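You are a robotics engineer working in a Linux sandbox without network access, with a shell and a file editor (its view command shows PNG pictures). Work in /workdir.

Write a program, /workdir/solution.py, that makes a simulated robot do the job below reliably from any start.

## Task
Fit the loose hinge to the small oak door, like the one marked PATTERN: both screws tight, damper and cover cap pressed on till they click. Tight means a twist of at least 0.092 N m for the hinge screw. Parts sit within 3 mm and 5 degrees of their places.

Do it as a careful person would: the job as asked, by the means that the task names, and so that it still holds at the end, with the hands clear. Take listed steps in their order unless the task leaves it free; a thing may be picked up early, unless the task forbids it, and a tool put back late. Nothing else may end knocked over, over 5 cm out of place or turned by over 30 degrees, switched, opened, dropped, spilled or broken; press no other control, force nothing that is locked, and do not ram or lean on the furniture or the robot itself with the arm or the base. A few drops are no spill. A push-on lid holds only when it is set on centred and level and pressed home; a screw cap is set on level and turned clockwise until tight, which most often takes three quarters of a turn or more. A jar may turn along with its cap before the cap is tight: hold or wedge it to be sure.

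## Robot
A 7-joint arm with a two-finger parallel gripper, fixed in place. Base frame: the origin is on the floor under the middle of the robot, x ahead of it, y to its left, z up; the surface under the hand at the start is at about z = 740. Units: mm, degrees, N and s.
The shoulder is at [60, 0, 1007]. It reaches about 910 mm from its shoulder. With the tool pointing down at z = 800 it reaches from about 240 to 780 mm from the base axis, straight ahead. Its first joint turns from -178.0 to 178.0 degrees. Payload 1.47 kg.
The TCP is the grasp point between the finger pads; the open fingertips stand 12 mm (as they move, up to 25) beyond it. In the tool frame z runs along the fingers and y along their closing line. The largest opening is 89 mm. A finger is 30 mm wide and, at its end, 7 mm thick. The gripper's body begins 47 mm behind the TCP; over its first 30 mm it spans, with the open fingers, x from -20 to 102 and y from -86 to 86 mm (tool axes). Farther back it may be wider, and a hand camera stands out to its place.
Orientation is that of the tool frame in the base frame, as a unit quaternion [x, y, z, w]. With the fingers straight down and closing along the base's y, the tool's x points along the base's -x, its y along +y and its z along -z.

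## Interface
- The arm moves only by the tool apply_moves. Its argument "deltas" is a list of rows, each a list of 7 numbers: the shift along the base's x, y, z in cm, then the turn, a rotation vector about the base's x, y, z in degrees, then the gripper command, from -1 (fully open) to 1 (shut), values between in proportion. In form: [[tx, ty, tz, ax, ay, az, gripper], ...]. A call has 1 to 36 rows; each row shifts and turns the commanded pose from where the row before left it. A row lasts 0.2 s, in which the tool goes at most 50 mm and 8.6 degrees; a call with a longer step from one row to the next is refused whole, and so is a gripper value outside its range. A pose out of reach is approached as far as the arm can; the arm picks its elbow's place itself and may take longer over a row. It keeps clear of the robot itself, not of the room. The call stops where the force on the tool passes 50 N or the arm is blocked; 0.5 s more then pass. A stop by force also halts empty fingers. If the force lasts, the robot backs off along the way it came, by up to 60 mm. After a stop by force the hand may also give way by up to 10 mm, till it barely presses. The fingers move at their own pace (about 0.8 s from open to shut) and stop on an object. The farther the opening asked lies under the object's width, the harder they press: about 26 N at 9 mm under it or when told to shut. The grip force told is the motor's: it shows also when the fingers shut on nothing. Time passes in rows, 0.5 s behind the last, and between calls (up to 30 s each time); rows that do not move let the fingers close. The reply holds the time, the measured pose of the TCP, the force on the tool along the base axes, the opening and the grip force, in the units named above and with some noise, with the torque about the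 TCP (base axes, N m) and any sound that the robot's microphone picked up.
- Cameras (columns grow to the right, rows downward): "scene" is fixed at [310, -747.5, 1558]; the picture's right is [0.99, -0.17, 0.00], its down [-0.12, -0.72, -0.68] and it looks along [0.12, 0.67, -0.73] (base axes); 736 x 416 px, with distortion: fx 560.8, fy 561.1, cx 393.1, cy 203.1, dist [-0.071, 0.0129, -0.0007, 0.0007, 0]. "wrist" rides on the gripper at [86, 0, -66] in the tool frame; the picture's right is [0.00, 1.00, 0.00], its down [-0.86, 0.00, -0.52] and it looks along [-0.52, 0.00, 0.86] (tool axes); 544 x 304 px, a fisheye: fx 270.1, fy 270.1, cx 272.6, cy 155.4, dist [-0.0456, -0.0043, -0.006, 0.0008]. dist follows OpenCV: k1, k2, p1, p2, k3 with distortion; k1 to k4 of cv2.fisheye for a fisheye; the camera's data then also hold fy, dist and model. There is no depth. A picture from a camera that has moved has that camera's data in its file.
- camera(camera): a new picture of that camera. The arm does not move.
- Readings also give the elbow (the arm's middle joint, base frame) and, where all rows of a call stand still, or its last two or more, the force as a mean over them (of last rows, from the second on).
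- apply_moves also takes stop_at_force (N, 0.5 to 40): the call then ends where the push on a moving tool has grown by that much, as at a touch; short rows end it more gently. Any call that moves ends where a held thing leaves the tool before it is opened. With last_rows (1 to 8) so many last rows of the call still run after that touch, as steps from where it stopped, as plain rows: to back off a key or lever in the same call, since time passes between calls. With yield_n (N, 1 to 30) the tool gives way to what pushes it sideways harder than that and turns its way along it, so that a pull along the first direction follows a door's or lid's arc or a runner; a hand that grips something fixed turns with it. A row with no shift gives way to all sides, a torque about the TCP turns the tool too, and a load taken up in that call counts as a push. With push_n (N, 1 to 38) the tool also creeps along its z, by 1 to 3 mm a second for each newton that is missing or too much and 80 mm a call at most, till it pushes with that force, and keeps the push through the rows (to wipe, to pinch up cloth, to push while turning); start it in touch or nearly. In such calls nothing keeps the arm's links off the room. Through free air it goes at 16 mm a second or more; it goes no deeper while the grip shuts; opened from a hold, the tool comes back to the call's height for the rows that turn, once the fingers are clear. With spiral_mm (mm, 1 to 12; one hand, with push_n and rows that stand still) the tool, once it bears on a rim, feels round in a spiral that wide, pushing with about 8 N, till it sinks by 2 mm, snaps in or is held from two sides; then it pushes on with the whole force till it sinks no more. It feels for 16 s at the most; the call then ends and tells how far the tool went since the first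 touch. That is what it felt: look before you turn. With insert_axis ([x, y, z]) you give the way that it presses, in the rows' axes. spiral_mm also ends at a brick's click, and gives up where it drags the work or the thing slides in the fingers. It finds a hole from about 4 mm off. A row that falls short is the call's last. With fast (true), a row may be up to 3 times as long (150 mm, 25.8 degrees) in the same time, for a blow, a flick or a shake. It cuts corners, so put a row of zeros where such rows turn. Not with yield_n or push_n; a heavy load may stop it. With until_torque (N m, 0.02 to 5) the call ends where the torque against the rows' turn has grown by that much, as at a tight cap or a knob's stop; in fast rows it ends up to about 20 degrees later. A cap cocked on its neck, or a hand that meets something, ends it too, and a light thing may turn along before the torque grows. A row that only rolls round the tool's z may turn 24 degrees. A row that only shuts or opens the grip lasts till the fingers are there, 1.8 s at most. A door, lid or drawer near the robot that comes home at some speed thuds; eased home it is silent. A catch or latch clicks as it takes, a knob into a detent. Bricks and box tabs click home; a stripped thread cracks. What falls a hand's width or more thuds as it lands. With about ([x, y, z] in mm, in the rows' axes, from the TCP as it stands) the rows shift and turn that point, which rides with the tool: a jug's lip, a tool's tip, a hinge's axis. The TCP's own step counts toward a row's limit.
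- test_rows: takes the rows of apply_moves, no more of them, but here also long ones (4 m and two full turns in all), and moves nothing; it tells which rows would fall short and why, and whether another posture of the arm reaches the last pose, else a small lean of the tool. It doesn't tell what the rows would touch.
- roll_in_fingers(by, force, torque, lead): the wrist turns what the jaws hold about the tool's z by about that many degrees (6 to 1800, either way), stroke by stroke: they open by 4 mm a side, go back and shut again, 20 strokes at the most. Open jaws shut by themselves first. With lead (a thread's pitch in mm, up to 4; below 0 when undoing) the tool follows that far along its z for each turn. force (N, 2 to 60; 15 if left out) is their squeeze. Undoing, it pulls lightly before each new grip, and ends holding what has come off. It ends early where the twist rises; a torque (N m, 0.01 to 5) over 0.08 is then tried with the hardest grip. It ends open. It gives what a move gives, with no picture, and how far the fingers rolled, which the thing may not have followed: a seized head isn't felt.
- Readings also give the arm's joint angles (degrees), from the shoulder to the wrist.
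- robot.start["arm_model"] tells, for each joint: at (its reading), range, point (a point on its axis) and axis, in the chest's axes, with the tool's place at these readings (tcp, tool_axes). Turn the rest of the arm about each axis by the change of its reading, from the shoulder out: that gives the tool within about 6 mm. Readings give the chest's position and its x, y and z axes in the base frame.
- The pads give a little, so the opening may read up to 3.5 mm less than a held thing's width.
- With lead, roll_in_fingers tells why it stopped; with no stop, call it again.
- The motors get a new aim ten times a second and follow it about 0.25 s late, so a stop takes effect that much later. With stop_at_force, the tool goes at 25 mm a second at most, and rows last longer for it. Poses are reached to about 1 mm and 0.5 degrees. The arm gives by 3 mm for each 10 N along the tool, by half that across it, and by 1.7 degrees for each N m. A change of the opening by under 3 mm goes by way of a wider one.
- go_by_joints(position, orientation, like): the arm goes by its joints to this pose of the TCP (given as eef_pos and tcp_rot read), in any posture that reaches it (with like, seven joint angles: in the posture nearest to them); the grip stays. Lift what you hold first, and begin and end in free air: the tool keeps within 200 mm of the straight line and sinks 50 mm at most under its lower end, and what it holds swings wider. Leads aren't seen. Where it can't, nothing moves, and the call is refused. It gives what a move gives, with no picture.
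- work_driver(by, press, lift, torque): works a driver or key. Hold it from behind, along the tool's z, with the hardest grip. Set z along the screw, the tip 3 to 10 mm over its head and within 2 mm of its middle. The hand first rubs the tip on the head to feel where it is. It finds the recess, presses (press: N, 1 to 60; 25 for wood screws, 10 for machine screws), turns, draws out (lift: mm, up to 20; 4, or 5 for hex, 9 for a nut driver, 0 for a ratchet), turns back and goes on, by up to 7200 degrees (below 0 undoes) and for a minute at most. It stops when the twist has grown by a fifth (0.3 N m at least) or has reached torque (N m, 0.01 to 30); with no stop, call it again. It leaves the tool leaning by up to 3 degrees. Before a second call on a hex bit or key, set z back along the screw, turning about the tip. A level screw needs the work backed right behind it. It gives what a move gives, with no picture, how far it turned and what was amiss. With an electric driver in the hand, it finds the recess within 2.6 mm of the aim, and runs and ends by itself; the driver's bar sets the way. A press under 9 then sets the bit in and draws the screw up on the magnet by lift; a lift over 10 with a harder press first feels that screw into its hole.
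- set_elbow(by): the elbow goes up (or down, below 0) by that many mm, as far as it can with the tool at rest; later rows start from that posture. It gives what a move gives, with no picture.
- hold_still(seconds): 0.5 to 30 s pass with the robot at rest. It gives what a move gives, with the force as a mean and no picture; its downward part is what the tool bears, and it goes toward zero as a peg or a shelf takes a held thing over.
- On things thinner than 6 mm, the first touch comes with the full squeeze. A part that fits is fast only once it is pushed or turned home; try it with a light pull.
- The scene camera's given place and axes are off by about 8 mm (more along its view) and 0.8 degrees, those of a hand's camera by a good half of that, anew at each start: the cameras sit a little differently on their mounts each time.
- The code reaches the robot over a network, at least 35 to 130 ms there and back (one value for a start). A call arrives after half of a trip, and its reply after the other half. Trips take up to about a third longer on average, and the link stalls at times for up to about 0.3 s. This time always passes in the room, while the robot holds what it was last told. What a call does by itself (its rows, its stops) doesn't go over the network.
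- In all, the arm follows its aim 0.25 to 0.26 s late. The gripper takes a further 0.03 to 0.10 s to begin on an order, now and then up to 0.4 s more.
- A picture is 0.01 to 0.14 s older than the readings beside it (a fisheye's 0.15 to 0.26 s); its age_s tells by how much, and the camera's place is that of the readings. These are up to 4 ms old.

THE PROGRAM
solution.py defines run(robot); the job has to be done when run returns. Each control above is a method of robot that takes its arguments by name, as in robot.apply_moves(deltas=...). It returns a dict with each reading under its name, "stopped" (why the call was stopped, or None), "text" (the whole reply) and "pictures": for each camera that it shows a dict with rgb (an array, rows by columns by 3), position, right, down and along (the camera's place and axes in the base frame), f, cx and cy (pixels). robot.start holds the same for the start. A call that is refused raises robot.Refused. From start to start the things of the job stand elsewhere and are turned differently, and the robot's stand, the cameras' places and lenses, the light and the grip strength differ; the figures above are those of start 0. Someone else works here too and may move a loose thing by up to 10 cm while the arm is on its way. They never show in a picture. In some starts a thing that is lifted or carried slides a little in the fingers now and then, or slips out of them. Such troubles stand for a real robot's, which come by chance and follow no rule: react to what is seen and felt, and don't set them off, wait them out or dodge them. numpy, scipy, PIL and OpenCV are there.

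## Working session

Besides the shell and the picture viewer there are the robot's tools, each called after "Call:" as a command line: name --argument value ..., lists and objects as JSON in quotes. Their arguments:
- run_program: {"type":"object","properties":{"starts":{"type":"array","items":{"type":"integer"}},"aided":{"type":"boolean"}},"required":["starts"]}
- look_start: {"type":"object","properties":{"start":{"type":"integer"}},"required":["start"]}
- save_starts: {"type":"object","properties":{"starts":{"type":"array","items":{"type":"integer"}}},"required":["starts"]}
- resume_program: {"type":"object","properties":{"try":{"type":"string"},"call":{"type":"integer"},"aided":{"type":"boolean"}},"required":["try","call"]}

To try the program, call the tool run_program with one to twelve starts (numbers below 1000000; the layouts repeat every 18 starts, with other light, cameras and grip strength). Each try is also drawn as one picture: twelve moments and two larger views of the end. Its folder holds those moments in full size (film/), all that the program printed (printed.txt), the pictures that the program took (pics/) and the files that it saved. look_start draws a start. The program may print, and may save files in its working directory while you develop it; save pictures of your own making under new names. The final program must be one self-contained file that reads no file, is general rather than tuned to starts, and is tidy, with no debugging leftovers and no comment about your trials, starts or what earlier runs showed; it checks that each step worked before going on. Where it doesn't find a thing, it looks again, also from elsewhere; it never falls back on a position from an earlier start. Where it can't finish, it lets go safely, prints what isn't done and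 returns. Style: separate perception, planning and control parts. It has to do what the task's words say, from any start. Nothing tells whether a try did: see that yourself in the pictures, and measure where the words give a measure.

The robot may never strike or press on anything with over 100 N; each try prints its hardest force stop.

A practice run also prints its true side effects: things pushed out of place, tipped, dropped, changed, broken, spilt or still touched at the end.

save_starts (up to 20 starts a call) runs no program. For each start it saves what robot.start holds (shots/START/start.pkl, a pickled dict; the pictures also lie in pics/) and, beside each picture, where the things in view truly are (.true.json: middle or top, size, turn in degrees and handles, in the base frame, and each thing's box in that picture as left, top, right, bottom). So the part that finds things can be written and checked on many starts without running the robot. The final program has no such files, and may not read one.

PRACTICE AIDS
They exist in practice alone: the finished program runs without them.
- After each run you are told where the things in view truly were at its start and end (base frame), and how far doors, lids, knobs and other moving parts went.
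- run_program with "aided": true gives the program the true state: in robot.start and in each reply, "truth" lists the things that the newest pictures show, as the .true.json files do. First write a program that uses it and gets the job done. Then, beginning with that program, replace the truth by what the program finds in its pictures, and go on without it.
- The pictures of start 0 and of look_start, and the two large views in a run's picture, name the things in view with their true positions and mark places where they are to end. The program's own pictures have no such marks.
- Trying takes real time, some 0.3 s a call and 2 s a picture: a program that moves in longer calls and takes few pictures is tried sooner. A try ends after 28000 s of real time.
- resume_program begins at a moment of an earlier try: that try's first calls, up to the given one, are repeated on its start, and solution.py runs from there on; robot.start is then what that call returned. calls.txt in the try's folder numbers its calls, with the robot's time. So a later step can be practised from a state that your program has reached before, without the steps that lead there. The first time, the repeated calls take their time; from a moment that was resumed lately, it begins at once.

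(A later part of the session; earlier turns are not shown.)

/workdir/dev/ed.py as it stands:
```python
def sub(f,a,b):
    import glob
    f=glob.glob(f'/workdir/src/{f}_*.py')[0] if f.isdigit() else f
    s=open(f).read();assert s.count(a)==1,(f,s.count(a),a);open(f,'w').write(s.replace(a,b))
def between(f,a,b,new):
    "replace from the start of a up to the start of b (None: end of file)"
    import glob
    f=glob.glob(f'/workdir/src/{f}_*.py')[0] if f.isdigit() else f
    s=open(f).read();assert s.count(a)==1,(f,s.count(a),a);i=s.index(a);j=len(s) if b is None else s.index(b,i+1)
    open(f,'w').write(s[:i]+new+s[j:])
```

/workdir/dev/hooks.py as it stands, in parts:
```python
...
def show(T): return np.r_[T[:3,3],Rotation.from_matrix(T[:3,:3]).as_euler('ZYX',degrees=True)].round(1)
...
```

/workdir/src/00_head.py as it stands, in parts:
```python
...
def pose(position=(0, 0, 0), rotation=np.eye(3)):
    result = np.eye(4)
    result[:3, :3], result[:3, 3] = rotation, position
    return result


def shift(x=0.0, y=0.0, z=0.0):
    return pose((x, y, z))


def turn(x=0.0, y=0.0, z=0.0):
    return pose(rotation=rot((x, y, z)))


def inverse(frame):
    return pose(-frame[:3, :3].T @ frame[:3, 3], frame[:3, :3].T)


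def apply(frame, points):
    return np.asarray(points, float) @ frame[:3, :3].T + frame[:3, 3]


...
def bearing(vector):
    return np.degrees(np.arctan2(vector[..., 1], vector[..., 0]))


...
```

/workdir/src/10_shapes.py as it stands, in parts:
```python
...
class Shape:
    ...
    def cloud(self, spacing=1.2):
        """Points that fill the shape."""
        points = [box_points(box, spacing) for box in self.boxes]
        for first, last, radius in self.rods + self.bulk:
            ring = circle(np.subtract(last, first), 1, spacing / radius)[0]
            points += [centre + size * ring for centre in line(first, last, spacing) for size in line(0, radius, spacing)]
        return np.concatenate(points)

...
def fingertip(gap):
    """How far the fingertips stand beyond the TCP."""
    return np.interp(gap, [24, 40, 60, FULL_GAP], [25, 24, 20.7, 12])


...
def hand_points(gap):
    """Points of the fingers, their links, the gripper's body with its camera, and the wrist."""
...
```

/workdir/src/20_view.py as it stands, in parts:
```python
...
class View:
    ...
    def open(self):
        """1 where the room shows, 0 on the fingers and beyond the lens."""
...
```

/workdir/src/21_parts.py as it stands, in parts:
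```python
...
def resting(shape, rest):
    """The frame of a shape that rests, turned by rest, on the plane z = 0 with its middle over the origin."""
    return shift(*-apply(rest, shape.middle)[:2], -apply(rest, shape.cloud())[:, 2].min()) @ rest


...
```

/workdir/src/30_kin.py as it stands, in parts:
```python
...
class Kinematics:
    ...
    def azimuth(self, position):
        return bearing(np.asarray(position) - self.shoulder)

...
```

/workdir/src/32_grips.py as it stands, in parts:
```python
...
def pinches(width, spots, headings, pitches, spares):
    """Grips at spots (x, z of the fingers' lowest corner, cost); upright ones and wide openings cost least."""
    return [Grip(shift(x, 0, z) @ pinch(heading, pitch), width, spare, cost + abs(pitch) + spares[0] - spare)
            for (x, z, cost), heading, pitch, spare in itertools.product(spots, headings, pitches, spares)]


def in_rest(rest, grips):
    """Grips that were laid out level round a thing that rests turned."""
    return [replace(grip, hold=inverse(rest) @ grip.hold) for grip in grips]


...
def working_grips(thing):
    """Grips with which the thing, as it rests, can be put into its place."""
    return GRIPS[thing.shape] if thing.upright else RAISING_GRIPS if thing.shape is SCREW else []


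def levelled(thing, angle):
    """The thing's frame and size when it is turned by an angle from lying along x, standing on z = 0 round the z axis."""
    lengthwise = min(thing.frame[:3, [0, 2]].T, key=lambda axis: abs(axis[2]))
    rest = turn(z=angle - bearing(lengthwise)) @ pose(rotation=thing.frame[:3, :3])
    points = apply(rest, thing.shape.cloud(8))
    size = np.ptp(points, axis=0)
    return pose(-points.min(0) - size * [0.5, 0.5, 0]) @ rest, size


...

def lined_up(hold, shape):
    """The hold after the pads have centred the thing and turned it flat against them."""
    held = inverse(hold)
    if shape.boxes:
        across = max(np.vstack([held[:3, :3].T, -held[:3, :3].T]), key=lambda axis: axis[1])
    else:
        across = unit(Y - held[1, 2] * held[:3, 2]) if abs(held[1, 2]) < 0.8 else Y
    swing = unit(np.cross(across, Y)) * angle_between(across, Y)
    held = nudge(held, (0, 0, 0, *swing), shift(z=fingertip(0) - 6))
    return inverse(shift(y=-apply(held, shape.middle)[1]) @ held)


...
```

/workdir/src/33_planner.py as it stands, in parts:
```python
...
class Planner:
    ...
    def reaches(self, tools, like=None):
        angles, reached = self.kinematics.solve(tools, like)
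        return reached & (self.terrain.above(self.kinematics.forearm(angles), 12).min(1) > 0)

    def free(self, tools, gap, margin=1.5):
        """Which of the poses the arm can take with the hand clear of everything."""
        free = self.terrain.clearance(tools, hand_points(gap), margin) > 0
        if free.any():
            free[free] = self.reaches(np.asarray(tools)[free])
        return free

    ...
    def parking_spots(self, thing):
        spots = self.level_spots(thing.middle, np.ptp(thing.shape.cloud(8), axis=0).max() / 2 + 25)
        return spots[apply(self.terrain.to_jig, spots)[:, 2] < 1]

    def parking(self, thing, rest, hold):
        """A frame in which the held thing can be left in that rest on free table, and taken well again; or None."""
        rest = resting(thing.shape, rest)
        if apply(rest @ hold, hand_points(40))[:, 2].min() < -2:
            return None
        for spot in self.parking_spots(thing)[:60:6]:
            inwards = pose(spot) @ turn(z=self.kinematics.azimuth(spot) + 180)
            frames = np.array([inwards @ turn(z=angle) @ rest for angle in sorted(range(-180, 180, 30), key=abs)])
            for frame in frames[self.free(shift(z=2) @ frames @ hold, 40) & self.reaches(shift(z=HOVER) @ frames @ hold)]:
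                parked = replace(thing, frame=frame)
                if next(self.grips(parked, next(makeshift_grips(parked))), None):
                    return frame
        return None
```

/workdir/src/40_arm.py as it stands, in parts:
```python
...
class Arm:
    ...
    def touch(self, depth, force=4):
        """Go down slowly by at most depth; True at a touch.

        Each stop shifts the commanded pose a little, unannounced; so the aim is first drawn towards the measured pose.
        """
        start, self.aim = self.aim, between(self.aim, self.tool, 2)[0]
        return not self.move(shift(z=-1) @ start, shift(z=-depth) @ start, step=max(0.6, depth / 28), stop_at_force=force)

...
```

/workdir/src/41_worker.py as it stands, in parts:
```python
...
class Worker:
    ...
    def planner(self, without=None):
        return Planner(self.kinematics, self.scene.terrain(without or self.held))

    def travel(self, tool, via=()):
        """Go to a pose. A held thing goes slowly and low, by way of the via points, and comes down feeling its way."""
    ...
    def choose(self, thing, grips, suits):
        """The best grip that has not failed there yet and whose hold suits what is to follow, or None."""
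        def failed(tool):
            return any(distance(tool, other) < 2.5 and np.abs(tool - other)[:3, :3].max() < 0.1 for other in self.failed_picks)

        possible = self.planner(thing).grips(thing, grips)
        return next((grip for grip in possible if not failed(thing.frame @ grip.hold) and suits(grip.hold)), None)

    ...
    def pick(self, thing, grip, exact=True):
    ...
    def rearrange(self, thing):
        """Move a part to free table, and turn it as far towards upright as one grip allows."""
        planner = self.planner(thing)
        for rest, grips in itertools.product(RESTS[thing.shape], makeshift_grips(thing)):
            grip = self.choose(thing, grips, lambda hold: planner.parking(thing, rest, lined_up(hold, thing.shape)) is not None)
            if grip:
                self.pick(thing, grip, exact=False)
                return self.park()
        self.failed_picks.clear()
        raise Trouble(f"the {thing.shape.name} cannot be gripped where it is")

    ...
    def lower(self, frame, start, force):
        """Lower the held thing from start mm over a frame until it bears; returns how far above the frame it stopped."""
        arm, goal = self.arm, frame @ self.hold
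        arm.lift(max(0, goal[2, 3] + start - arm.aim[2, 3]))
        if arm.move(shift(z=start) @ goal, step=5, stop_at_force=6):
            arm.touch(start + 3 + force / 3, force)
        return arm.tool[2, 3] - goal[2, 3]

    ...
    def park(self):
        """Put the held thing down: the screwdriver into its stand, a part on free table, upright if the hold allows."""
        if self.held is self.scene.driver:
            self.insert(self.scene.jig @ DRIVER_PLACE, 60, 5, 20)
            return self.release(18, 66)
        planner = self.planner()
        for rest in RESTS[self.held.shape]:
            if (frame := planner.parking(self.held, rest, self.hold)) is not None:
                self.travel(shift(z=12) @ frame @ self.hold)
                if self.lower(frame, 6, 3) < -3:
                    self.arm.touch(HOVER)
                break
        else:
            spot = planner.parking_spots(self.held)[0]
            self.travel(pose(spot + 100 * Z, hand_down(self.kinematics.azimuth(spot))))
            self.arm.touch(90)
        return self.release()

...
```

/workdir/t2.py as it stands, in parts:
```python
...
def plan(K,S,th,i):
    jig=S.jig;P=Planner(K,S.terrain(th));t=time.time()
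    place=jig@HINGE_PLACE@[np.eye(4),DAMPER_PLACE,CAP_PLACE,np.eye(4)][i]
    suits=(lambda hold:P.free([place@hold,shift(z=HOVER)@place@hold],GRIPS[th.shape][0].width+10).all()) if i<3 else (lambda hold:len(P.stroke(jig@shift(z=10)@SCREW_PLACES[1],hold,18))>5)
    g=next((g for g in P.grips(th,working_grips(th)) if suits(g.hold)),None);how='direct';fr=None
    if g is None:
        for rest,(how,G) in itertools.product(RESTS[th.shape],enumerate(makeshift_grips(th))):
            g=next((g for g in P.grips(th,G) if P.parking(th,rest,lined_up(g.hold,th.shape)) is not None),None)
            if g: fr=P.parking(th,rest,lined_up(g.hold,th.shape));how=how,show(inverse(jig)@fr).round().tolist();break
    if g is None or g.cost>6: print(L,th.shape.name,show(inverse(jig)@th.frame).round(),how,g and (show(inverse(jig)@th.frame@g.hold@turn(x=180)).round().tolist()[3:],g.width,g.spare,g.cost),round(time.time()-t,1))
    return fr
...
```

```bash
cd /workdir && cat > /tmp/e.py <<'EOF'
exec(open('/workdir/dev/ed.py').read())
between('32','def levelled(','def lined_up(','''def levelled(thing, heading):
    """The frame and size of the thing as it rests, on z = 0 round the z axis, with x towards the heading."""
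    rest = turn(z=-heading) @ pose(rotation=thing.frame[:3, :3])
    points = apply(rest, thing.shape.cloud(8))
    size = np.ptp(points, axis=0)
    return pose(-points.min(0) - size * [0.5, 0.5, 0]) @ rest, size


def tipping_grips(thing):
    """Slanted grips that let the hand tip a thing over by a right angle: onto its underside, or from its back onto its end."""
    rest, (length, width, _) = levelled(thing, bearing(-thing.frame[:3, 2 if thing.frame[2, 2] > -0.6 else 0]))
    return in_rest(rest, pinches(round(width), [(length / 2 - 22.5, 2, 0)], (0,), (55,), (14, 7))
                   + pinches(round(width), [(length / 2 - 23.2, 2, 0)], (180,), (-35,), (14, 7)))


def grabs(thing):
    """Grips from all round, which leave it to the closing fingers to line the thing up."""
    grips, height = [], 0.6 if thing.shape is SCREW else 2.5
    for heading in range(0, 360, 10):
        rest, (length, width, _) = levelled(thing, heading)
        spots = [(x, height, 4 * width + abs(x) / 2) for x in np.linspace(-1, 1, 9) * (length / 4 + 9)]
        grips += in_rest(rest, pinches(round(width), spots, (0,), (0,), (12, 6))
                         + pinches(round(width), spots[4:5], (0,), (20, -20, 42, -42), (12, 6)))
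    return grips


def askew(grips, yaws):
    """The grips with the hand leant sideways and turned."""
    tips = shift(z=fingertip(0))
    return [replace(grip, cost=grip.cost + 2 * abs(roll) + abs(yaw),
                    hold=grip.hold @ tips @ turn(x=roll) @ turn(z=yaw) @ shift(z=-abs(roll) / 4) @ inverse(tips))
            for grip in grips for roll in (0, 12, -12, 24, -24) for yaw in yaws]


def makeshift_grips(thing):
    """Sets of grips with which to move a thing to a better place, the best set first."""
    yield working_grips(thing) or tipping_grips(thing)
    if thing.shape is HINGE:
        yield askew(GRIPS[HINGE], (0, 25, -25))
    else:
        yield grabs(thing)
        yield askew(grabs(thing)[1::2], (0,))


''')
between('33','    def parking(self',None,'''    def parking(self, thing, hold):
        """A frame on free table, as upright as the hold allows, from which the thing can be taken well; or None."""
        rests = [rest for rest in (resting(thing.shape, rest) for rest in RESTS[thing.shape])
                 if (rest @ hold)[2, 2] < -0.45 and apply(rest @ hold, hand_points(20))[:, 2].min() > -2]
        for rest in rests:
            for spot in self.parking_spots(thing)[:60:6]:
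                inwards = pose(spot) @ turn(z=self.kinematics.azimuth(spot) + 180)
                frames = np.array([inwards @ turn(z=angle) @ rest for angle in sorted(range(-180, 180, 30), key=abs)])
                for frame in frames[self.free(shift(z=2) @ frames @ hold, 40) & self.reaches(shift(z=HOVER) @ frames @ hold)]:
                    parked = replace(thing, frame=frame)
                    if next(self.grips(parked, next(makeshift_grips(parked))), None):
                        return frame
        return None


''')
between('41','        for rest, grips in itertools.product(RESTS','                self.pick(thing, grip, exact','''        for grips in makeshift_grips(thing):
            if grip := self.choose(thing, grips, lambda hold: planner.parking(thing, lined_up(hold, thing.shape)) is not None):
''')
between('41','''        for rest in RESTS[self.held.shape]:''','''        else:
            spot''','''        if (frame := planner.parking(self.held, self.hold)) is not None:
            self.travel(shift(z=12) @ frame @ self.hold)
            if self.lower(frame, 6, 3) < -3:
                self.arm.touch(HOVER)
''')
between('/workdir/t2.py','        for rest,(how,G)','    if g is None or','''        for how,G in enumerate(makeshift_grips(th)):
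            g=next((g for g in P.grips(th,G) if P.parking(th,lined_up(g.hold,th.shape)) is not None),None)
            if g: fr=P.parking(th,lined_up(g.hold,th.shape));how=how,show(inverse(jig)@fr).round().tolist();break
''')
EOF
python3 /tmp/e.py; python3 t2.py 4 7 14; python3 t2.py 1 x | cut -c1-170
```

```text
4 hinge [-30. 284.  13.  81.  -5.   0.] (1, [-122.0, 339.0, 15.0, -153.0, -14.0, 0.0]) ([-68.0, 36.0, 6.0], 18, 16, 94.5) 3.5
7 hinge [180. 339.  15. 135. -14.  -0.] direct ([135.0, 6.0, -0.0], 18, 16, 23.5) 0.3
7 damper [-110.   67.    0.  -54.    0.    0.] (1, [-161.0, -178.0, 0.0, 108.0, 0.0, 0.0]) ([-30.0, 0.0, -0.0], 33, 12, np.float64(142.12112943384744)) 0.5
14 damper [-112.  165.    0.  144.    0.    0.] (1, [-157.0, 89.0, 0.0, 151.0, 0.0, 0.0]) ([-35.0, 0.0, -0.0], 24, 12, np.float64(102.41861715785743)) 0.5
--
1 damper [-197.   70.   14.   70.  -90.    0.] (0, [-181.0, 65.0, 0.0, 153.0, 0.0, 0.0]) ([-110.0, 35.0, -0.0], 24, 14, 35) 0.2
--
1 damper [-212.   56.   12.   70.    0.   90.] (1, [-185.0, 56.0, 12.0, 153.0, 0.0, 90.0]) ([-115.0, 0.0, 0.0], 23, 12, np.float64(90.59260974569452)) 0.3
1 damper [-185.   56.   12.  153.    0.   90.] (0, [-181.0, 65.0, 0.0, 153.0, 0.0, 0.0]) ([63.0, 35.0, -0.0], 44, 14, 35) 0.2
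--
1 damper [-193.   49.   12.   70.    0.  -90.] (0, [-181.0, 65.0, 0.0, 153.0, 0.0, 0.0]) ([160.0, 35.0, 0.0], 44, 14, 35) 0.2
--
1 damper [-203.   52.   20.   70.    0. -180.] (0, [-198.0, 68.0, 14.0, -177.0, -90.0, 0.0]) ([70.0, 35.0, -0.0], 24, 14, 35) 0.1
1 damper [-198.   68.   14. -177.  -90.    0.] (0, [-181.0, 65.0, 0.0, 153.0, 0.0, 0.0]) ([3.0, 35.0, -0.0], 24, 14, 35) 0.2
--
1 damper [-40. 100.  26.  70. -90.   0.] (1, [-165.0, 103.0, 14.0, 97.0, -90.0, 0.0]) ([-5.0, 0.0, -0.0], 26, 12, np.float64(103.06598948624438)) 0.3
1 damper [-165.  103.   14.   97.  -90.    0.] (0, [-156.0, 89.0, 0.0, 157.0, 0.0, 0.0]) ([-83.0, 35.0, 0.0], 24, 14, 35) 0.2
--
1 damper [-55.  86.  24.  70.   0.  90.] (1, [-154.0, 83.0, 12.0, -173.0, 0.0, 90.0]) ([5.0, 0.0, -0.0], 44, 6, np.float64(181.3799433931312)) 0.3
1 damper [-154.   83.   12. -173.    0.   90.] (0, [-156.0, 89.0, 0.0, 157.0, 0.0, 0.0]) ([97.0, 35.0, 0.0], 44, 14, 35) 0.2
--
1 damper [-36.  79.  24.  70.   0. -90.] 2 None 0.7
--
1 damper [ -46.   82.   32.   70.    0. -180.] 2 None 0.7
--
1 cover cap [-198.   66.   17.   70.  -90.    0.] (0, [-236.0, 21.0, 0.0, 145.0, 0.0, 0.0]) ([-110.0, 35.0, -0.0], 24, 14, 35) 0.2
--
1 cover cap [-206.   62.   12.   70.    0.   90.] (1, [-240.0, 16.0, 12.0, 145.0, 0.0, 90.0]) ([-115.0, 0.0, 0.0], 15, 12, np.float64(67.35245903947414)) 0.3
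1 cover cap [-240.   16.   12.  145.    0.   90.] (0, [-236.0, 21.0, 0.0, 145.0, 0.0, 0.0]) ([55.0, 35.0, -0.0], 34, 14, 35) 0.2
--
1 cover cap [-194.   58.   12.   70.    0.  -90.] (0, [-236.0, 21.0, 0.0, 145.0, 0.0, 0.0]) ([160.0, 35.0, 0.0], 34, 14, 35) 0.2
--
1 cover cap [-200.   60.   12.   70.    0. -180.] (1, [-236.0, 21.0, 12.0, 145.0, 0.0, 180.0]) ([-115.0, 0.0, 0.0], 26, 12, np.float64(112.47251496325666)) 0.3
1 cover cap [-236.   21.   12.  145.    0.  180.] (0, [-239.0, 26.0, 17.0, 115.0, -90.0, 0.0]) ([-35.0, -55.0, -0.0], 24, 14, 55) 0.1
1 cover cap [-239.   26.   17.  115.  -90.    0.] (0, [-236.0, 21.0, 0.0, 145.0, 0.0, 0.0]) ([-65.0, 35.0, 0.0], 24, 14, 35) 0.2
--
1 cover cap [-41.  96.  29.  70. -90.   0.] (1, [-165.0, 146.0, 17.0, 102.0, -90.0, 0.0]) ([-5.0, 0.0, -0.0], 18, 12, np.float64(71.94859233496885)) 0.3
1 cover cap [-165.  146.   17.  102.  -90.    0.] (0, [-164.0, 140.0, 0.0, 162.0, 0.0, 0.0]) ([-78.0, 35.0, 0.0], 24, 14, 35) 0.2
--
1 cover cap [-49.  92.  24.  70.   0.  90.] (1, [-162.0, 134.0, 12.0, -168.0, 0.0, 90.0]) ([-5.0, 0.0, -0.0], 36, 6, np.float64(148.55311353079807)) 0.3
1 cover cap [-162.  134.   12. -168.    0.   90.] (0, [-164.0, 140.0, 0.0, 162.0, 0.0, 0.0]) ([102.0, 35.0, 0.0], 34, 14, 35) 0.2
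--
1 cover cap [-37.  88.  24.  70.   0. -90.] (1, [-162.0, 146.0, 12.0, 162.0, 0.0, -90.0]) ([-5.0, 0.0, -0.0], 36, 6, np.float64(148.55311353079807)) 0.3
1 cover cap [-162.  146.   12.  162.    0.  -90.] (0, [-164.0, 140.0, 0.0, -168.0, 0.0, 0.0]) ([-108.0, 35.0, 0.0], 34, 14, 35) 0.1
--
1 cover cap [ -43.   90.   24.   70.    0. -180.] (1, [-164.0, 140.0, 12.0, 162.0, 0.0, 180.0]) ([-5.0, 0.0, -0.0], 39, 6, np.float64(160.24757374881565)) 0.3
1 cover cap [-164.  140.   12.  162.    0.  180.] (0, [-165.0, 146.0, 17.0, 102.0, -90.0, 0.0]) ([-18.0, -55.0, -0.0], 24, 14, 55) 0.1
1 cover cap [-165.  146.   17.  102.  -90.    0.] (0, [-164.0, 140.0, 0.0, 162.0, 0.0, 0.0]) ([-78.0, 35.0, 0.0], 24, 14, 35) 0.2
--
1 screw [-198.   66.    5.   70.   80.   -0.] (1, [-218.0, 25.0, 5.0, 147.0, 80.0, 0.0]) ([-115.0, 0.0, 0.0], 9, 12, np.float64(42.75746213223975)) 0.3
1 screw [-218.   25.    5.  147.   80.    0.] (0, [-212.0, 21.0, 15.0, 147.0, 0.0, 0.0]) ([-33.0, -60.0, -0.0], 9, 12, 60) 0.4
--
1 screw [-41.  96.  17.  70.  80.  -0.] (1, [-146.0, 142.0, 5.0, 163.0, 80.0, 0.0]) ([-5.0, 0.0, -0.0], 18, 6, np.float64(78.03313439304357)) 0.2
1 screw [-146.  142.    5.  163.   80.    0.] (0, [-139.0, 140.0, 15.0, 133.0, 0.0, 0.0]) ([-17.0, -60.0, -0.0], 9, 12, 60) 0.3
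```

Call:
run_program --starts '[1,12,7]' --aided true

```text
start 1: the program ran to its end; ended at 830 s after 444 calls; force stops 0; side effects: none; picture: runs/026_start1/film.png
truly, at the start (base frame, mm): loose cup hinge middle [502.0, 500.0, 762.0], turned -85.0 degrees; hinge screw middle [614.0, 143.0, 748.0], turned -26.0 degrees; hinge screw middle [696.0, 10.0, 748.0], turned -110.0 degrees; clip-on damper middle [523.0, 163.0, 750.0], turned 126.0 degrees; hinge cover cap middle [413.0, 383.0, 746.0], turned -48.0 degrees
truly, at the end (base frame, mm): loose cup hinge middle [666.0, 208.0, 776.0], turned -47.0 degrees; hinge screw middle [680.0, 254.0, 768.0], turned 173.0 degrees; hinge screw middle [714.0, 220.0, 768.0], turned -163.0 degrees; clip-on damper middle [676.0, 217.0, 795.0], turned -47.0 degrees; hinge cover cap middle [641.0, 185.0, 791.0], turned -47.0 degrees
While trying to set the first screw: the screw has slid too far in the fingers.
While trying to press the damper on: it slipped out of the fingers.
The hinge is fitted.

start 12: the program ran to its end; ended at 693 s after 413 calls; force stops 0; side effects: none; picture: runs/026_start12/film.png
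truly, at the start (base frame, mm): loose cup hinge middle [623.0, 222.0, 753.0], turned 28.0 degrees; hinge screw middle [397.0, -189.0, 748.0], turned 120.0 degrees; hinge screw middle [622.0, -306.0, 748.0], turned -173.0 degrees; clip-on damper middle [432.0, 8.0, 750.0], turned 148.0 degrees; hinge cover cap middle [756.0, 160.0, 746.0], turned 14.0 degrees; orange cross screwdriver middle [589.0, -255.0, 833.0], turned 0.0 degrees; yellow plug middle [562.0, -341.0, 746.0], turned -176.0 degrees; red plug middle [563.0, -400.0, 746.0], turned -135.0 degrees
truly, at the end (base frame, mm): loose cup hinge middle [518.0, -124.0, 776.0], turned -93.0 degrees; hinge screw middle [560.0, -101.0, 769.0], turned 144.0 degrees; hinge screw middle [622.0, -306.0, 748.0], turned -173.0 degrees; clip-on damper middle [432.0, 8.0, 750.0], turned 148.0 degrees; hinge cover cap middle [756.0, 160.0, 746.0], turned 14.0 degrees; orange cross screwdriver middle [589.0, -255.0, 833.0], turned 0.0 degrees; yellow plug middle [562.0, -341.0, 746.0], turned -176.0 degrees; red plug middle [563.0, -400.0, 746.0], turned -135.0 degrees
While trying to set the second screw: the fingers did not get hold of the screw.
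While trying to set the second screw: the fingers did not get hold of the screw.
While trying to set the second screw: the fingers did not get hold of the screw.
While trying to set the second screw: the fingers did not get hold of the screw.
While trying to set the second screw: the fingers did not get hold of the screw.
While trying to set the second screw: the fingers did not get hold of the screw.
While trying to set the second screw: the fingers did not get hold of the screw.
Not done: set the second screw, tighten the screws, press the damper on, press the cover cap on.

start 7: the program ran to its end; ended at 732 s after 444 calls; force stops 0; side effects: none; picture: runs/026_start7/film.png
truly, at the start (base frame, mm): loose cup hinge middle [761.0, 188.0, 751.0], turned 45.0 degrees; hinge screw middle [431.0, -199.0, 748.0], turned 139.0 degrees; clip-on damper middle [449.0, -65.0, 750.0], turned -143.0 degrees; hinge cover cap middle [524.0, 159.0, 746.0], turned -131.0 degrees
truly, at the end (base frame, mm): loose cup hinge middle [518.0, -124.0, 776.0], turned -92.0 degrees; clip-on damper middle [449.0, -65.0, 750.0], turned -143.0 degrees; hinge cover cap middle [524.0, 159.0, 746.0], turned -131.0 degrees
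While trying to set the first screw: the arm did not get there (out of reach).
While trying to set the first screw: it slipped out of the fingers.
While trying to set the first screw: it slipped out of the fingers.
While trying to set the second screw: the fingers did not get hold of the screw.
While trying to set the second screw: the fingers did not get hold of the screw.
While trying to set the second screw: the fingers did not get hold of the screw.
While trying to set the second screw: the fingers did not get hold of the screw.
While trying to set the second screw: the fingers did not get hold of the screw.
While trying to set the second screw: the fingers did not get hold of the screw.
While trying to set the second screw: the fingers did not get hold of the screw.
Not done: set the second screw, tighten the screws, press the damper on, press the cover cap on.
```

```bash
cd /workdir; cat > dev/lg.sh <<'EOF'
#!/bin/bash
# lg.sh RUN [FROM TO]: notes only, or all lines between two calls
if [ -z "$2" ]; then grep -h '^####' /workdir/runs/$1/log.txt | cut -c6-190 | sed -E 's/ +/ /g; s/\[ /[/g; s/\. /  /g; s/ +/ /g'
else awk -v a=$2 -v b=$3 '$1+0==$1{n=$1} n>=a&&n<=b' /workdir/runs/$1/log.txt | sed -E "s/the commanded pose/CP/; s/, / /g; s/-?0\.0 -?0\.0 -?0\.0\]/]/; s/'stop_at_force': /F/; s/ +/ /g" | cut -c1-210; fi
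EOF
chmod +x dev/lg.sh; dev/lg.sh 026_start1; echo; dev/lg.sh 026_start12 | head -60
```

```text
[45] == seat the hinge clock 61.8 real 53
[54] examine hinge at [55 323 21.] 1.89 [82.4 299.2 17.9 -40.5 -2.1 1.2] mid [55.1 322.4 21.3] true [54.9 324 22.1] yaw -130 tilt 3
[54] grip hinge (array([-42., 0., 34., 0., 0., -0.]), 18, 16, 6)
[58] shows hinge True 1.06 mid [55.1 322.4 21.3] true [54.9 324 22.1] yaw -130 tilt 3
[64] shows hinge True 0.73 mid [-36.2 0 59 ] true [-37.1 0.1 56.1] yaw -90 tilt 1
[66] lower hinge 3.1 [1.07 -0.14] 
[68] lower hinge 3.3 [1.37 -0.11] 
[71] lower hinge 3.0 [1.24 -0.07] 
[74] lower hinge 2.9 [0.93 0.49] 
[77] lower hinge 2.6 [0.46 -0.19] 
[81] hold hinge change [-0.6 -0.5 -3 0 0 -0 ] mid [-29.8 20.1 68.5] true [-30.7 20.6 69.1] yaw -90 tilt 1
[85] lower hinge -0.5 [0.8 0.01] 
[97] examine hinge at [-35 0 36.] 1.95 [0.5 0.1 31.9 -0.3 0.1 0.4] mid [-35.2 0.3 36.7] true [-35.7 0.1 36.1] yaw -90 tilt 0
[98] == set the first screw clock 155.8 real 112
[107] examine screw at [-120 -8 8.] 1.92 [-119.1 -7.9 15 -42 0 0 ] mid [-119.1 -7.9 8.3] true [-118.4 -7.6 8.1] yaw -71 tilt 0
[107] grip screw (array([0., 0., 19., 45., 0., -0.]), 9, 12, 0)
[112] shows screw True 0.31 mid [-119.1 -7.9 8.3] true [-118.4 -7.6 8.1] yaw -71 tilt 0
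[119] shows screw False 0.12 mid [4.8 24 51.8] true [4.6 24.9 77.1] yaw 8 tilt 0
[123] hold screw change [-16 -16.8 9.3 0 0 0 ] mid [2.9 69 72.4] true [5.4 92 88.1] yaw 9 tilt 0
While trying to set the first screw: the screw has slid too far in the fingers.
[130] lower screw -0.3 [-0.54 -0.46] 
[142] examine screw at [-139 -3 8.] 1.88 [-162.7 -9.4 15 -48 0 0 ] mid [-162.7 -9.4 8.3] true [-161.5 -8.3 8.1] yaw 120 tilt 0
[142] grip screw (array([0., 0., 19., 15., 0., -0.]), 9, 12, 0)
[146] shows screw True 0.57 mid [-162.7 -9.4 8.3] true [-161.5 -8.3 8.1] yaw 120 tilt 0
[153] shows screw True 0.33 mid [5.9 25.9 52.3] true [6 26.3 53.1] yaw -124 tilt 5
[155] lower screw 2.5 [0.22 0.26] 
[157] lower screw 2.8 [0.35 0.31] 
[160] lower screw 2.7 [0.19 0.01] 
[163] lower screw 0.5 [-0.02 0.17] 
[166] bites True
[169] finger pitch 0 stroke 90
[187] proud 3.9
[199] proud -0.4
[199] == set the second screw clock 386.1 real 245
[210] examine screw at [-153 -158 8.] 1.67 [-155 -159.8 15 -48 0 0 ] mid [-155 -159.8 8.3] true [-154.5 -159.6 8.1] yaw -155 tilt 0
[210] grip screw (array([0., 0., 19., 0., 0., -0.]), 9, 12, 0)
[214] shows screw True 0.65 mid [-155 -159.8 8.3] true [-154.5 -159.6 8.1] yaw -155 tilt 0
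[221] shows screw True 0.50 mid [6.6 -24.7 52.4] true [6 -24.6 53.1] yaw -104 tilt 0
[223] lower screw 2.4 [0.07 -0.33] 
[225] lower screw 0.2 [0.18 0.3 ] 
[228] bites True
[231] finger pitch 0 stroke 60
[255] proud 4.7
[274] proud 0.1
[274] == tighten the screws clock 586.7 real 368
[274] grip screwdriver (array([-3.2, 1.3, 139.4, -22.5, -20 , -0 ]), 27, 18, 20)
[280] shows screwdriver True 0.34 mid [35.5 -130 93 ] true [35 -130 93.1] yaw 0 tilt 1
[286] shows screwdriver True 0.40 mid [5.3 23.9 134.7] true [4.6 23.5 135.1] yaw 45 tilt 1
[288] lower screwdriver 0.9 [0.38 -0.32] 
[290] tight
[293] shows screwdriver True 0.43 mid [5.5 -24.5 135.8] true [4.6 -24.6 136.1] yaw 42 tilt 0
[295] lower screwdriver 1.9 [0.85 -0.62] 
[299] lower screwdriver 0.4 [0.77 -0.77] 
[301] tight
[304] shows screwdriver True 0.65 mid [35.9 -129.3 160.9] true [35 -128.6 161.1] yaw 1 tilt 1
[306] lower screwdriver 0.1 [1.43 -0.49] 
[308] == press the damper on clock 651.4 real 414
[320] examine hinge at [-35 0 37.] 1.81 [0.2 -0.1 31.4 -2.1 0.4 0.3] mid [-35.4 1.2 36.4] true [-35.7 1.5 36.1] yaw -92 tilt 0
[329] examine damper at [-169 71 10.] 1.56 [-161.4 69.4 0 171.2 0 0 ] mid [-169.4 70.7 10.1] true [-168.6 70.9 10.1] yaw 81 tilt 0
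[329] grip damper (array([0., 0., 28., 180., 0., 0.]), 24, 16, 0)
[333] shows damper True 0.79 mid [-169.4 70.7 10.1] true [-168.6 70.9 10.1] yaw 81 tilt 0
While trying to press the damper on: it slipped out of the fingers.
[350] examine hinge at [-35 1 36.] 1.83 [0.1 -0.2 31.6 -2.2 0.3 0.4] mid [-35.5 1.1 36.6] true [-35.7 1.5 36.1] yaw -92 tilt 0
[359] examine damper at [-109 49 5.] 0.00 true [-152.3 84.3 10.1] yaw 56 tilt 0
[380] examine damper at [-147 79 14.] 1.61 [-146.3 79.9 0 146.6 0 0 ] mid [-153 84.3 10.1] true [-152.3 84.3 10.1] yaw 56 tilt 0
[380] grip damper (array([0., 0., 28., 180., 0., 0.]), 24, 16, 0)
[386] shows damper True 0.86 mid [-153 84.3 10.1] true [-152.3 84.3 10.1] yaw 56 tilt 0
[392] shows damper True 0.75 mid [-23.6 0.5 78.3] true [-24.4 0.1 79.1] yaw -92 tilt 1
[394] lower damper -0.2 [0.91 0.3 ] snap
[404] shows damper True 0.90 mid [-22.7 0.5 54.5] true [-22.2 0.8 55.1] yaw -93 tilt 0
[405] == press the cover cap on clock 777.8 real 495
[416] examine cover cap at [-92 304 6.] 1.69 [-91.6 304.2 0 -2.7 0 0 ] mid [-91.6 304.2 6.1] true [-90.8 304.2 6.1] yaw -93 tilt 0
[416] grip cover cap (array([0., 0., 27., 0., 0., -0.]), 24, 16, 0)
[422] shows cover cap True 0.79 mid [-91.6 304.2 6.1] true [-90.8 304.2 6.1] yaw -93 tilt 0
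[429] shows cover cap True 0.43 mid [-69.5 2.2 75 ] true [-68.9 2.3 72.1] yaw -92 tilt 1
[431] lower cover cap 3.0 [0.24 0.2 ] snap
[440] shows cover cap True 0.70 mid [-69.7 2.3 50.7] true [-69.6 3 51.1] yaw -92 tilt 0
[441] == withdraw clock 824.1 real 525
[444] real 527

[45] == seat the hinge clock 55.8 real 52
[54] examine hinge at [68 348 12.] 2.00 [50.7 379.3 13.9 117.6 -9.8 0.2] mid [67.4 347.4 12.5] true [68.4 347.3 13 ] yaw 28 tilt 10
[54] grip hinge (array([-80., 0., 34., 180., 0., 0.]), 18, 16, 25)
[58] shows hinge True 0.89 mid [67.4 347.4 12.5] true [68.4 347.3 13 ] yaw 28 tilt 10
[65] shows hinge True 0.70 mid [-35.5 0.6 58.1] true [-36.3 0.2 58 ] yaw -90 tilt 1
[67] lower hinge -0.2 [-0.27 -0.28] 
[79] examine hinge at [-36 -0 36.] 2.08 [-0.1 -0.3 31.3 -0.1 0 0.3] mid [-35.8 -0.3 36.2] true [-36.3 0.2 36 ] yaw -90 tilt 0
[80] == set the first screw clock 108.0 real 85
[89] examine screw at [-157 -65 8.] 2.10 [-156.9 -64.4 15 3 0 0 ] mid [-156.9 -64.4 8.3] true [-157.3 -63.9 8 ] yaw 120 tilt 0
[89] grip screw (array([0., 0., 19., -30., 0., -0.]), 9, 12, 0)
[93] shows screw True 0.65 mid [-156.9 -64.4 8.3] true [-157.3 -63.9 8 ] yaw 120 tilt 0
[100] shows screw False 0.19 mid [4.5 25.1 52.7] true [4.7 25.2 53 ] yaw -135 tilt 4
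[104] hold screw change [-0.5 0.3 -0.6 -0 0 -0 ] mid [52.4 69.1 63.5] true [51.6 69.3 64 ] yaw -135 tilt 4
[109] lower screw -0.1 [-0.08 0.16] 
[112] bites True
[115] finger pitch 0 stroke 82
[136] proud 3.9
[150] proud -0.2
[150] == set the second screw clock 285.8 real 184
[164] examine screw at [128 -241 46.] 1.51 [120.3 -246.7 47.1 -167 80 0 ] mid [126.7 -245.3 45.9] true [67.8 -180.7 8 ] yaw -173 tilt 0
[164] grip screw (array([-18.6, -0 , 15.3, 180 , 20 , -0 ]), 9, 12, 60)
[168] shows screw True 0.25 mid [126.7 -245.3 45.9] true [67.8 -180.7 8 ] yaw -173 tilt 0
While trying to set the second screw: the fingers did not get hold of the screw.
[188] examine screw at [127 -245 46.] 1.51 [119.6 -247 47.1 -167 80 0 ] mid [126 -245.5 45.9] true [67.8 -180.7 8 ] yaw -173 tilt 0
[188] grip screw None
[188] grip screw None
[188] grip screw (array([-18.9, -0.4, 10.4, -16.8, -79.6, 16.5]), 9, 12, 44)
[192] shows screw False 0.16 mid [126 -245.5 45.9] true [67.8 -180.7 8 ] yaw -173 tilt 0
[206] examine screw at [126 -246 46.] 1.53 [119.1 -247.1 47.1 -167 80 0 ] mid [125.5 -245.6 45.9] true [67.8 -180.7 8 ] yaw -173 tilt 0
While trying to set the second screw: the fingers did not get hold of the screw.
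[231] examine screw at [126 -246 46.] 1.51 [118.9 -247.2 47.1 -167 80 0 ] mid [125.3 -245.7 45.9] true [67.8 -180.7 8 ] yaw -173 tilt 0
[231] grip screw None
[231] grip screw None
[231] grip screw (array([-18.9, 0.9, 10.5, 35.3, -77.8, -34.7]), 10, 12, 45)
[235] shows screw True 0.31 mid [125.3 -245.7 45.9] true [67.8 -180.7 8 ] yaw -173 tilt 0
While trying to set the second screw: the fingers did not get hold of the screw.
[254] examine screw at [125 -246 46.] 1.50 [119.4 -247.1 47.1 -167 80 0 ] mid [125.8 -245.6 45.9] true [67.8 -180.7 8 ] yaw -173 tilt 0
[254] grip screw None
[254] grip screw None
[254] grip screw (array([-18.9, 0.9, 10.5, -144.7, 77.8, 34.7]), 10, 12, 45)
[260] shows screw False 0.12 mid [125.8 -245.6 45.9] true [67.8 -180.7 8 ] yaw -173 tilt 0
[274] examine screw at [126 -246 46.] 1.51 [119.9 -246.9 47.1 -167 80 0 ] mid [126.4 -245.4 45.9] true [67.8 -180.7 8 ] yaw -173 tilt 0
While trying to set the second screw: the fingers did not get hold of the screw.
[300] examine screw at [126 -245 46.] 1.52 [121 -246.4 47.1 -170 80 0 ] mid [127.5 -245.3 45.9] true [67.8 -180.7 8 ] yaw -173 tilt 0
[300] grip screw None
[300] grip screw None
[300] grip screw (array([-18.9, -1.4, 10.5, -45.4, -75.9, 44.6]), 10, 12, 46)
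[304] shows screw False 0.04 mid [127.5 -245.3 45.9] true [67.8 -180.7 8 ] yaw -173 tilt 0
[318] examine screw at [127 -245 46.] 1.52 [119.5 -247 47.1 -167 80 0 ] mid [126 -245.6 45.9] true [67.8 -180.7 8 ] yaw -173 tilt 0
While trying to set the second screw: the fingers did not get hold of the screw.
[341] examine screw at [126 -246 46.] 1.50 [121.5 -246.3 47.1 -170 80 0 ] mid [128 -245.1 45.9] true [67.8 -180.7 8 ] yaw -173 tilt 0
[341] grip screw None
[341] grip screw None
[341] grip screw (array([-18.9, -3.9, 10.2, -64.5, -67.7, 62.7]), 12, 12, 56)
[345] shows screw False -0.05 mid [128 -245.1 45.9] true [67.8 -180.7 8 ] yaw -173 tilt 0
[359] examine screw at [128 -245 46.] 1.50 [120.1 -248.8 47.1 -157 80 0 ] mid [126.2 -246.3 45.9] true [67.8 -180.7 8 ] yaw -173 tilt 0
While trying to set the second screw: the fingers did not get hold of the screw.
[384] examine screw at [126 -246 46.] 1.53 [118.7 -247 47.1 -167 80 0 ] mid [125.1 -245.5 45.9] true [67.8 -180.7 8 ] yaw -173 tilt 0
[384] grip screw None
[384] grip screw None
```

```bash
cd /workdir && ls && wc -l src/* dev/* && cat src/00_head* src/10_shapes*
```

```text
Th.npy
a.txt
b.txt
dev
hin.pkl
hm.npz
mont.py
ov.py
pics
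pl.py
runs
shots
solution.py
src
src_old1
start0
t.py
t2.py
t3.py
     97 src/00_head.py
    165 src/10_shapes.py
    222 src/20_view.py
    151 src/21_parts.py
     68 src/22_scene.py
     17 src/23_hold.py
     72 src/30_kin.py
     33 src/31_plan.py
    110 src/32_grips.py
    150 src/33_planner.py
     99 src/40_arm.py
    222 src/41_worker.py
    194 src/50_job.py
      9 src/90_run.py
      0 dev/__pycache__
      2 dev/all.py
    122 dev/base.py
     25 dev/coarse.py
     58 dev/collect.py
     10 dev/ed.py
     12 dev/frames.pkl
     85 dev/hooks.py
     76 dev/lab.py
      4 dev/lg.sh
      1 dev/main.py
     13 dev/mk.sh
     53 dev/sfm.py
   2070 totalwc: dev/__pycache__: Is a directory
```

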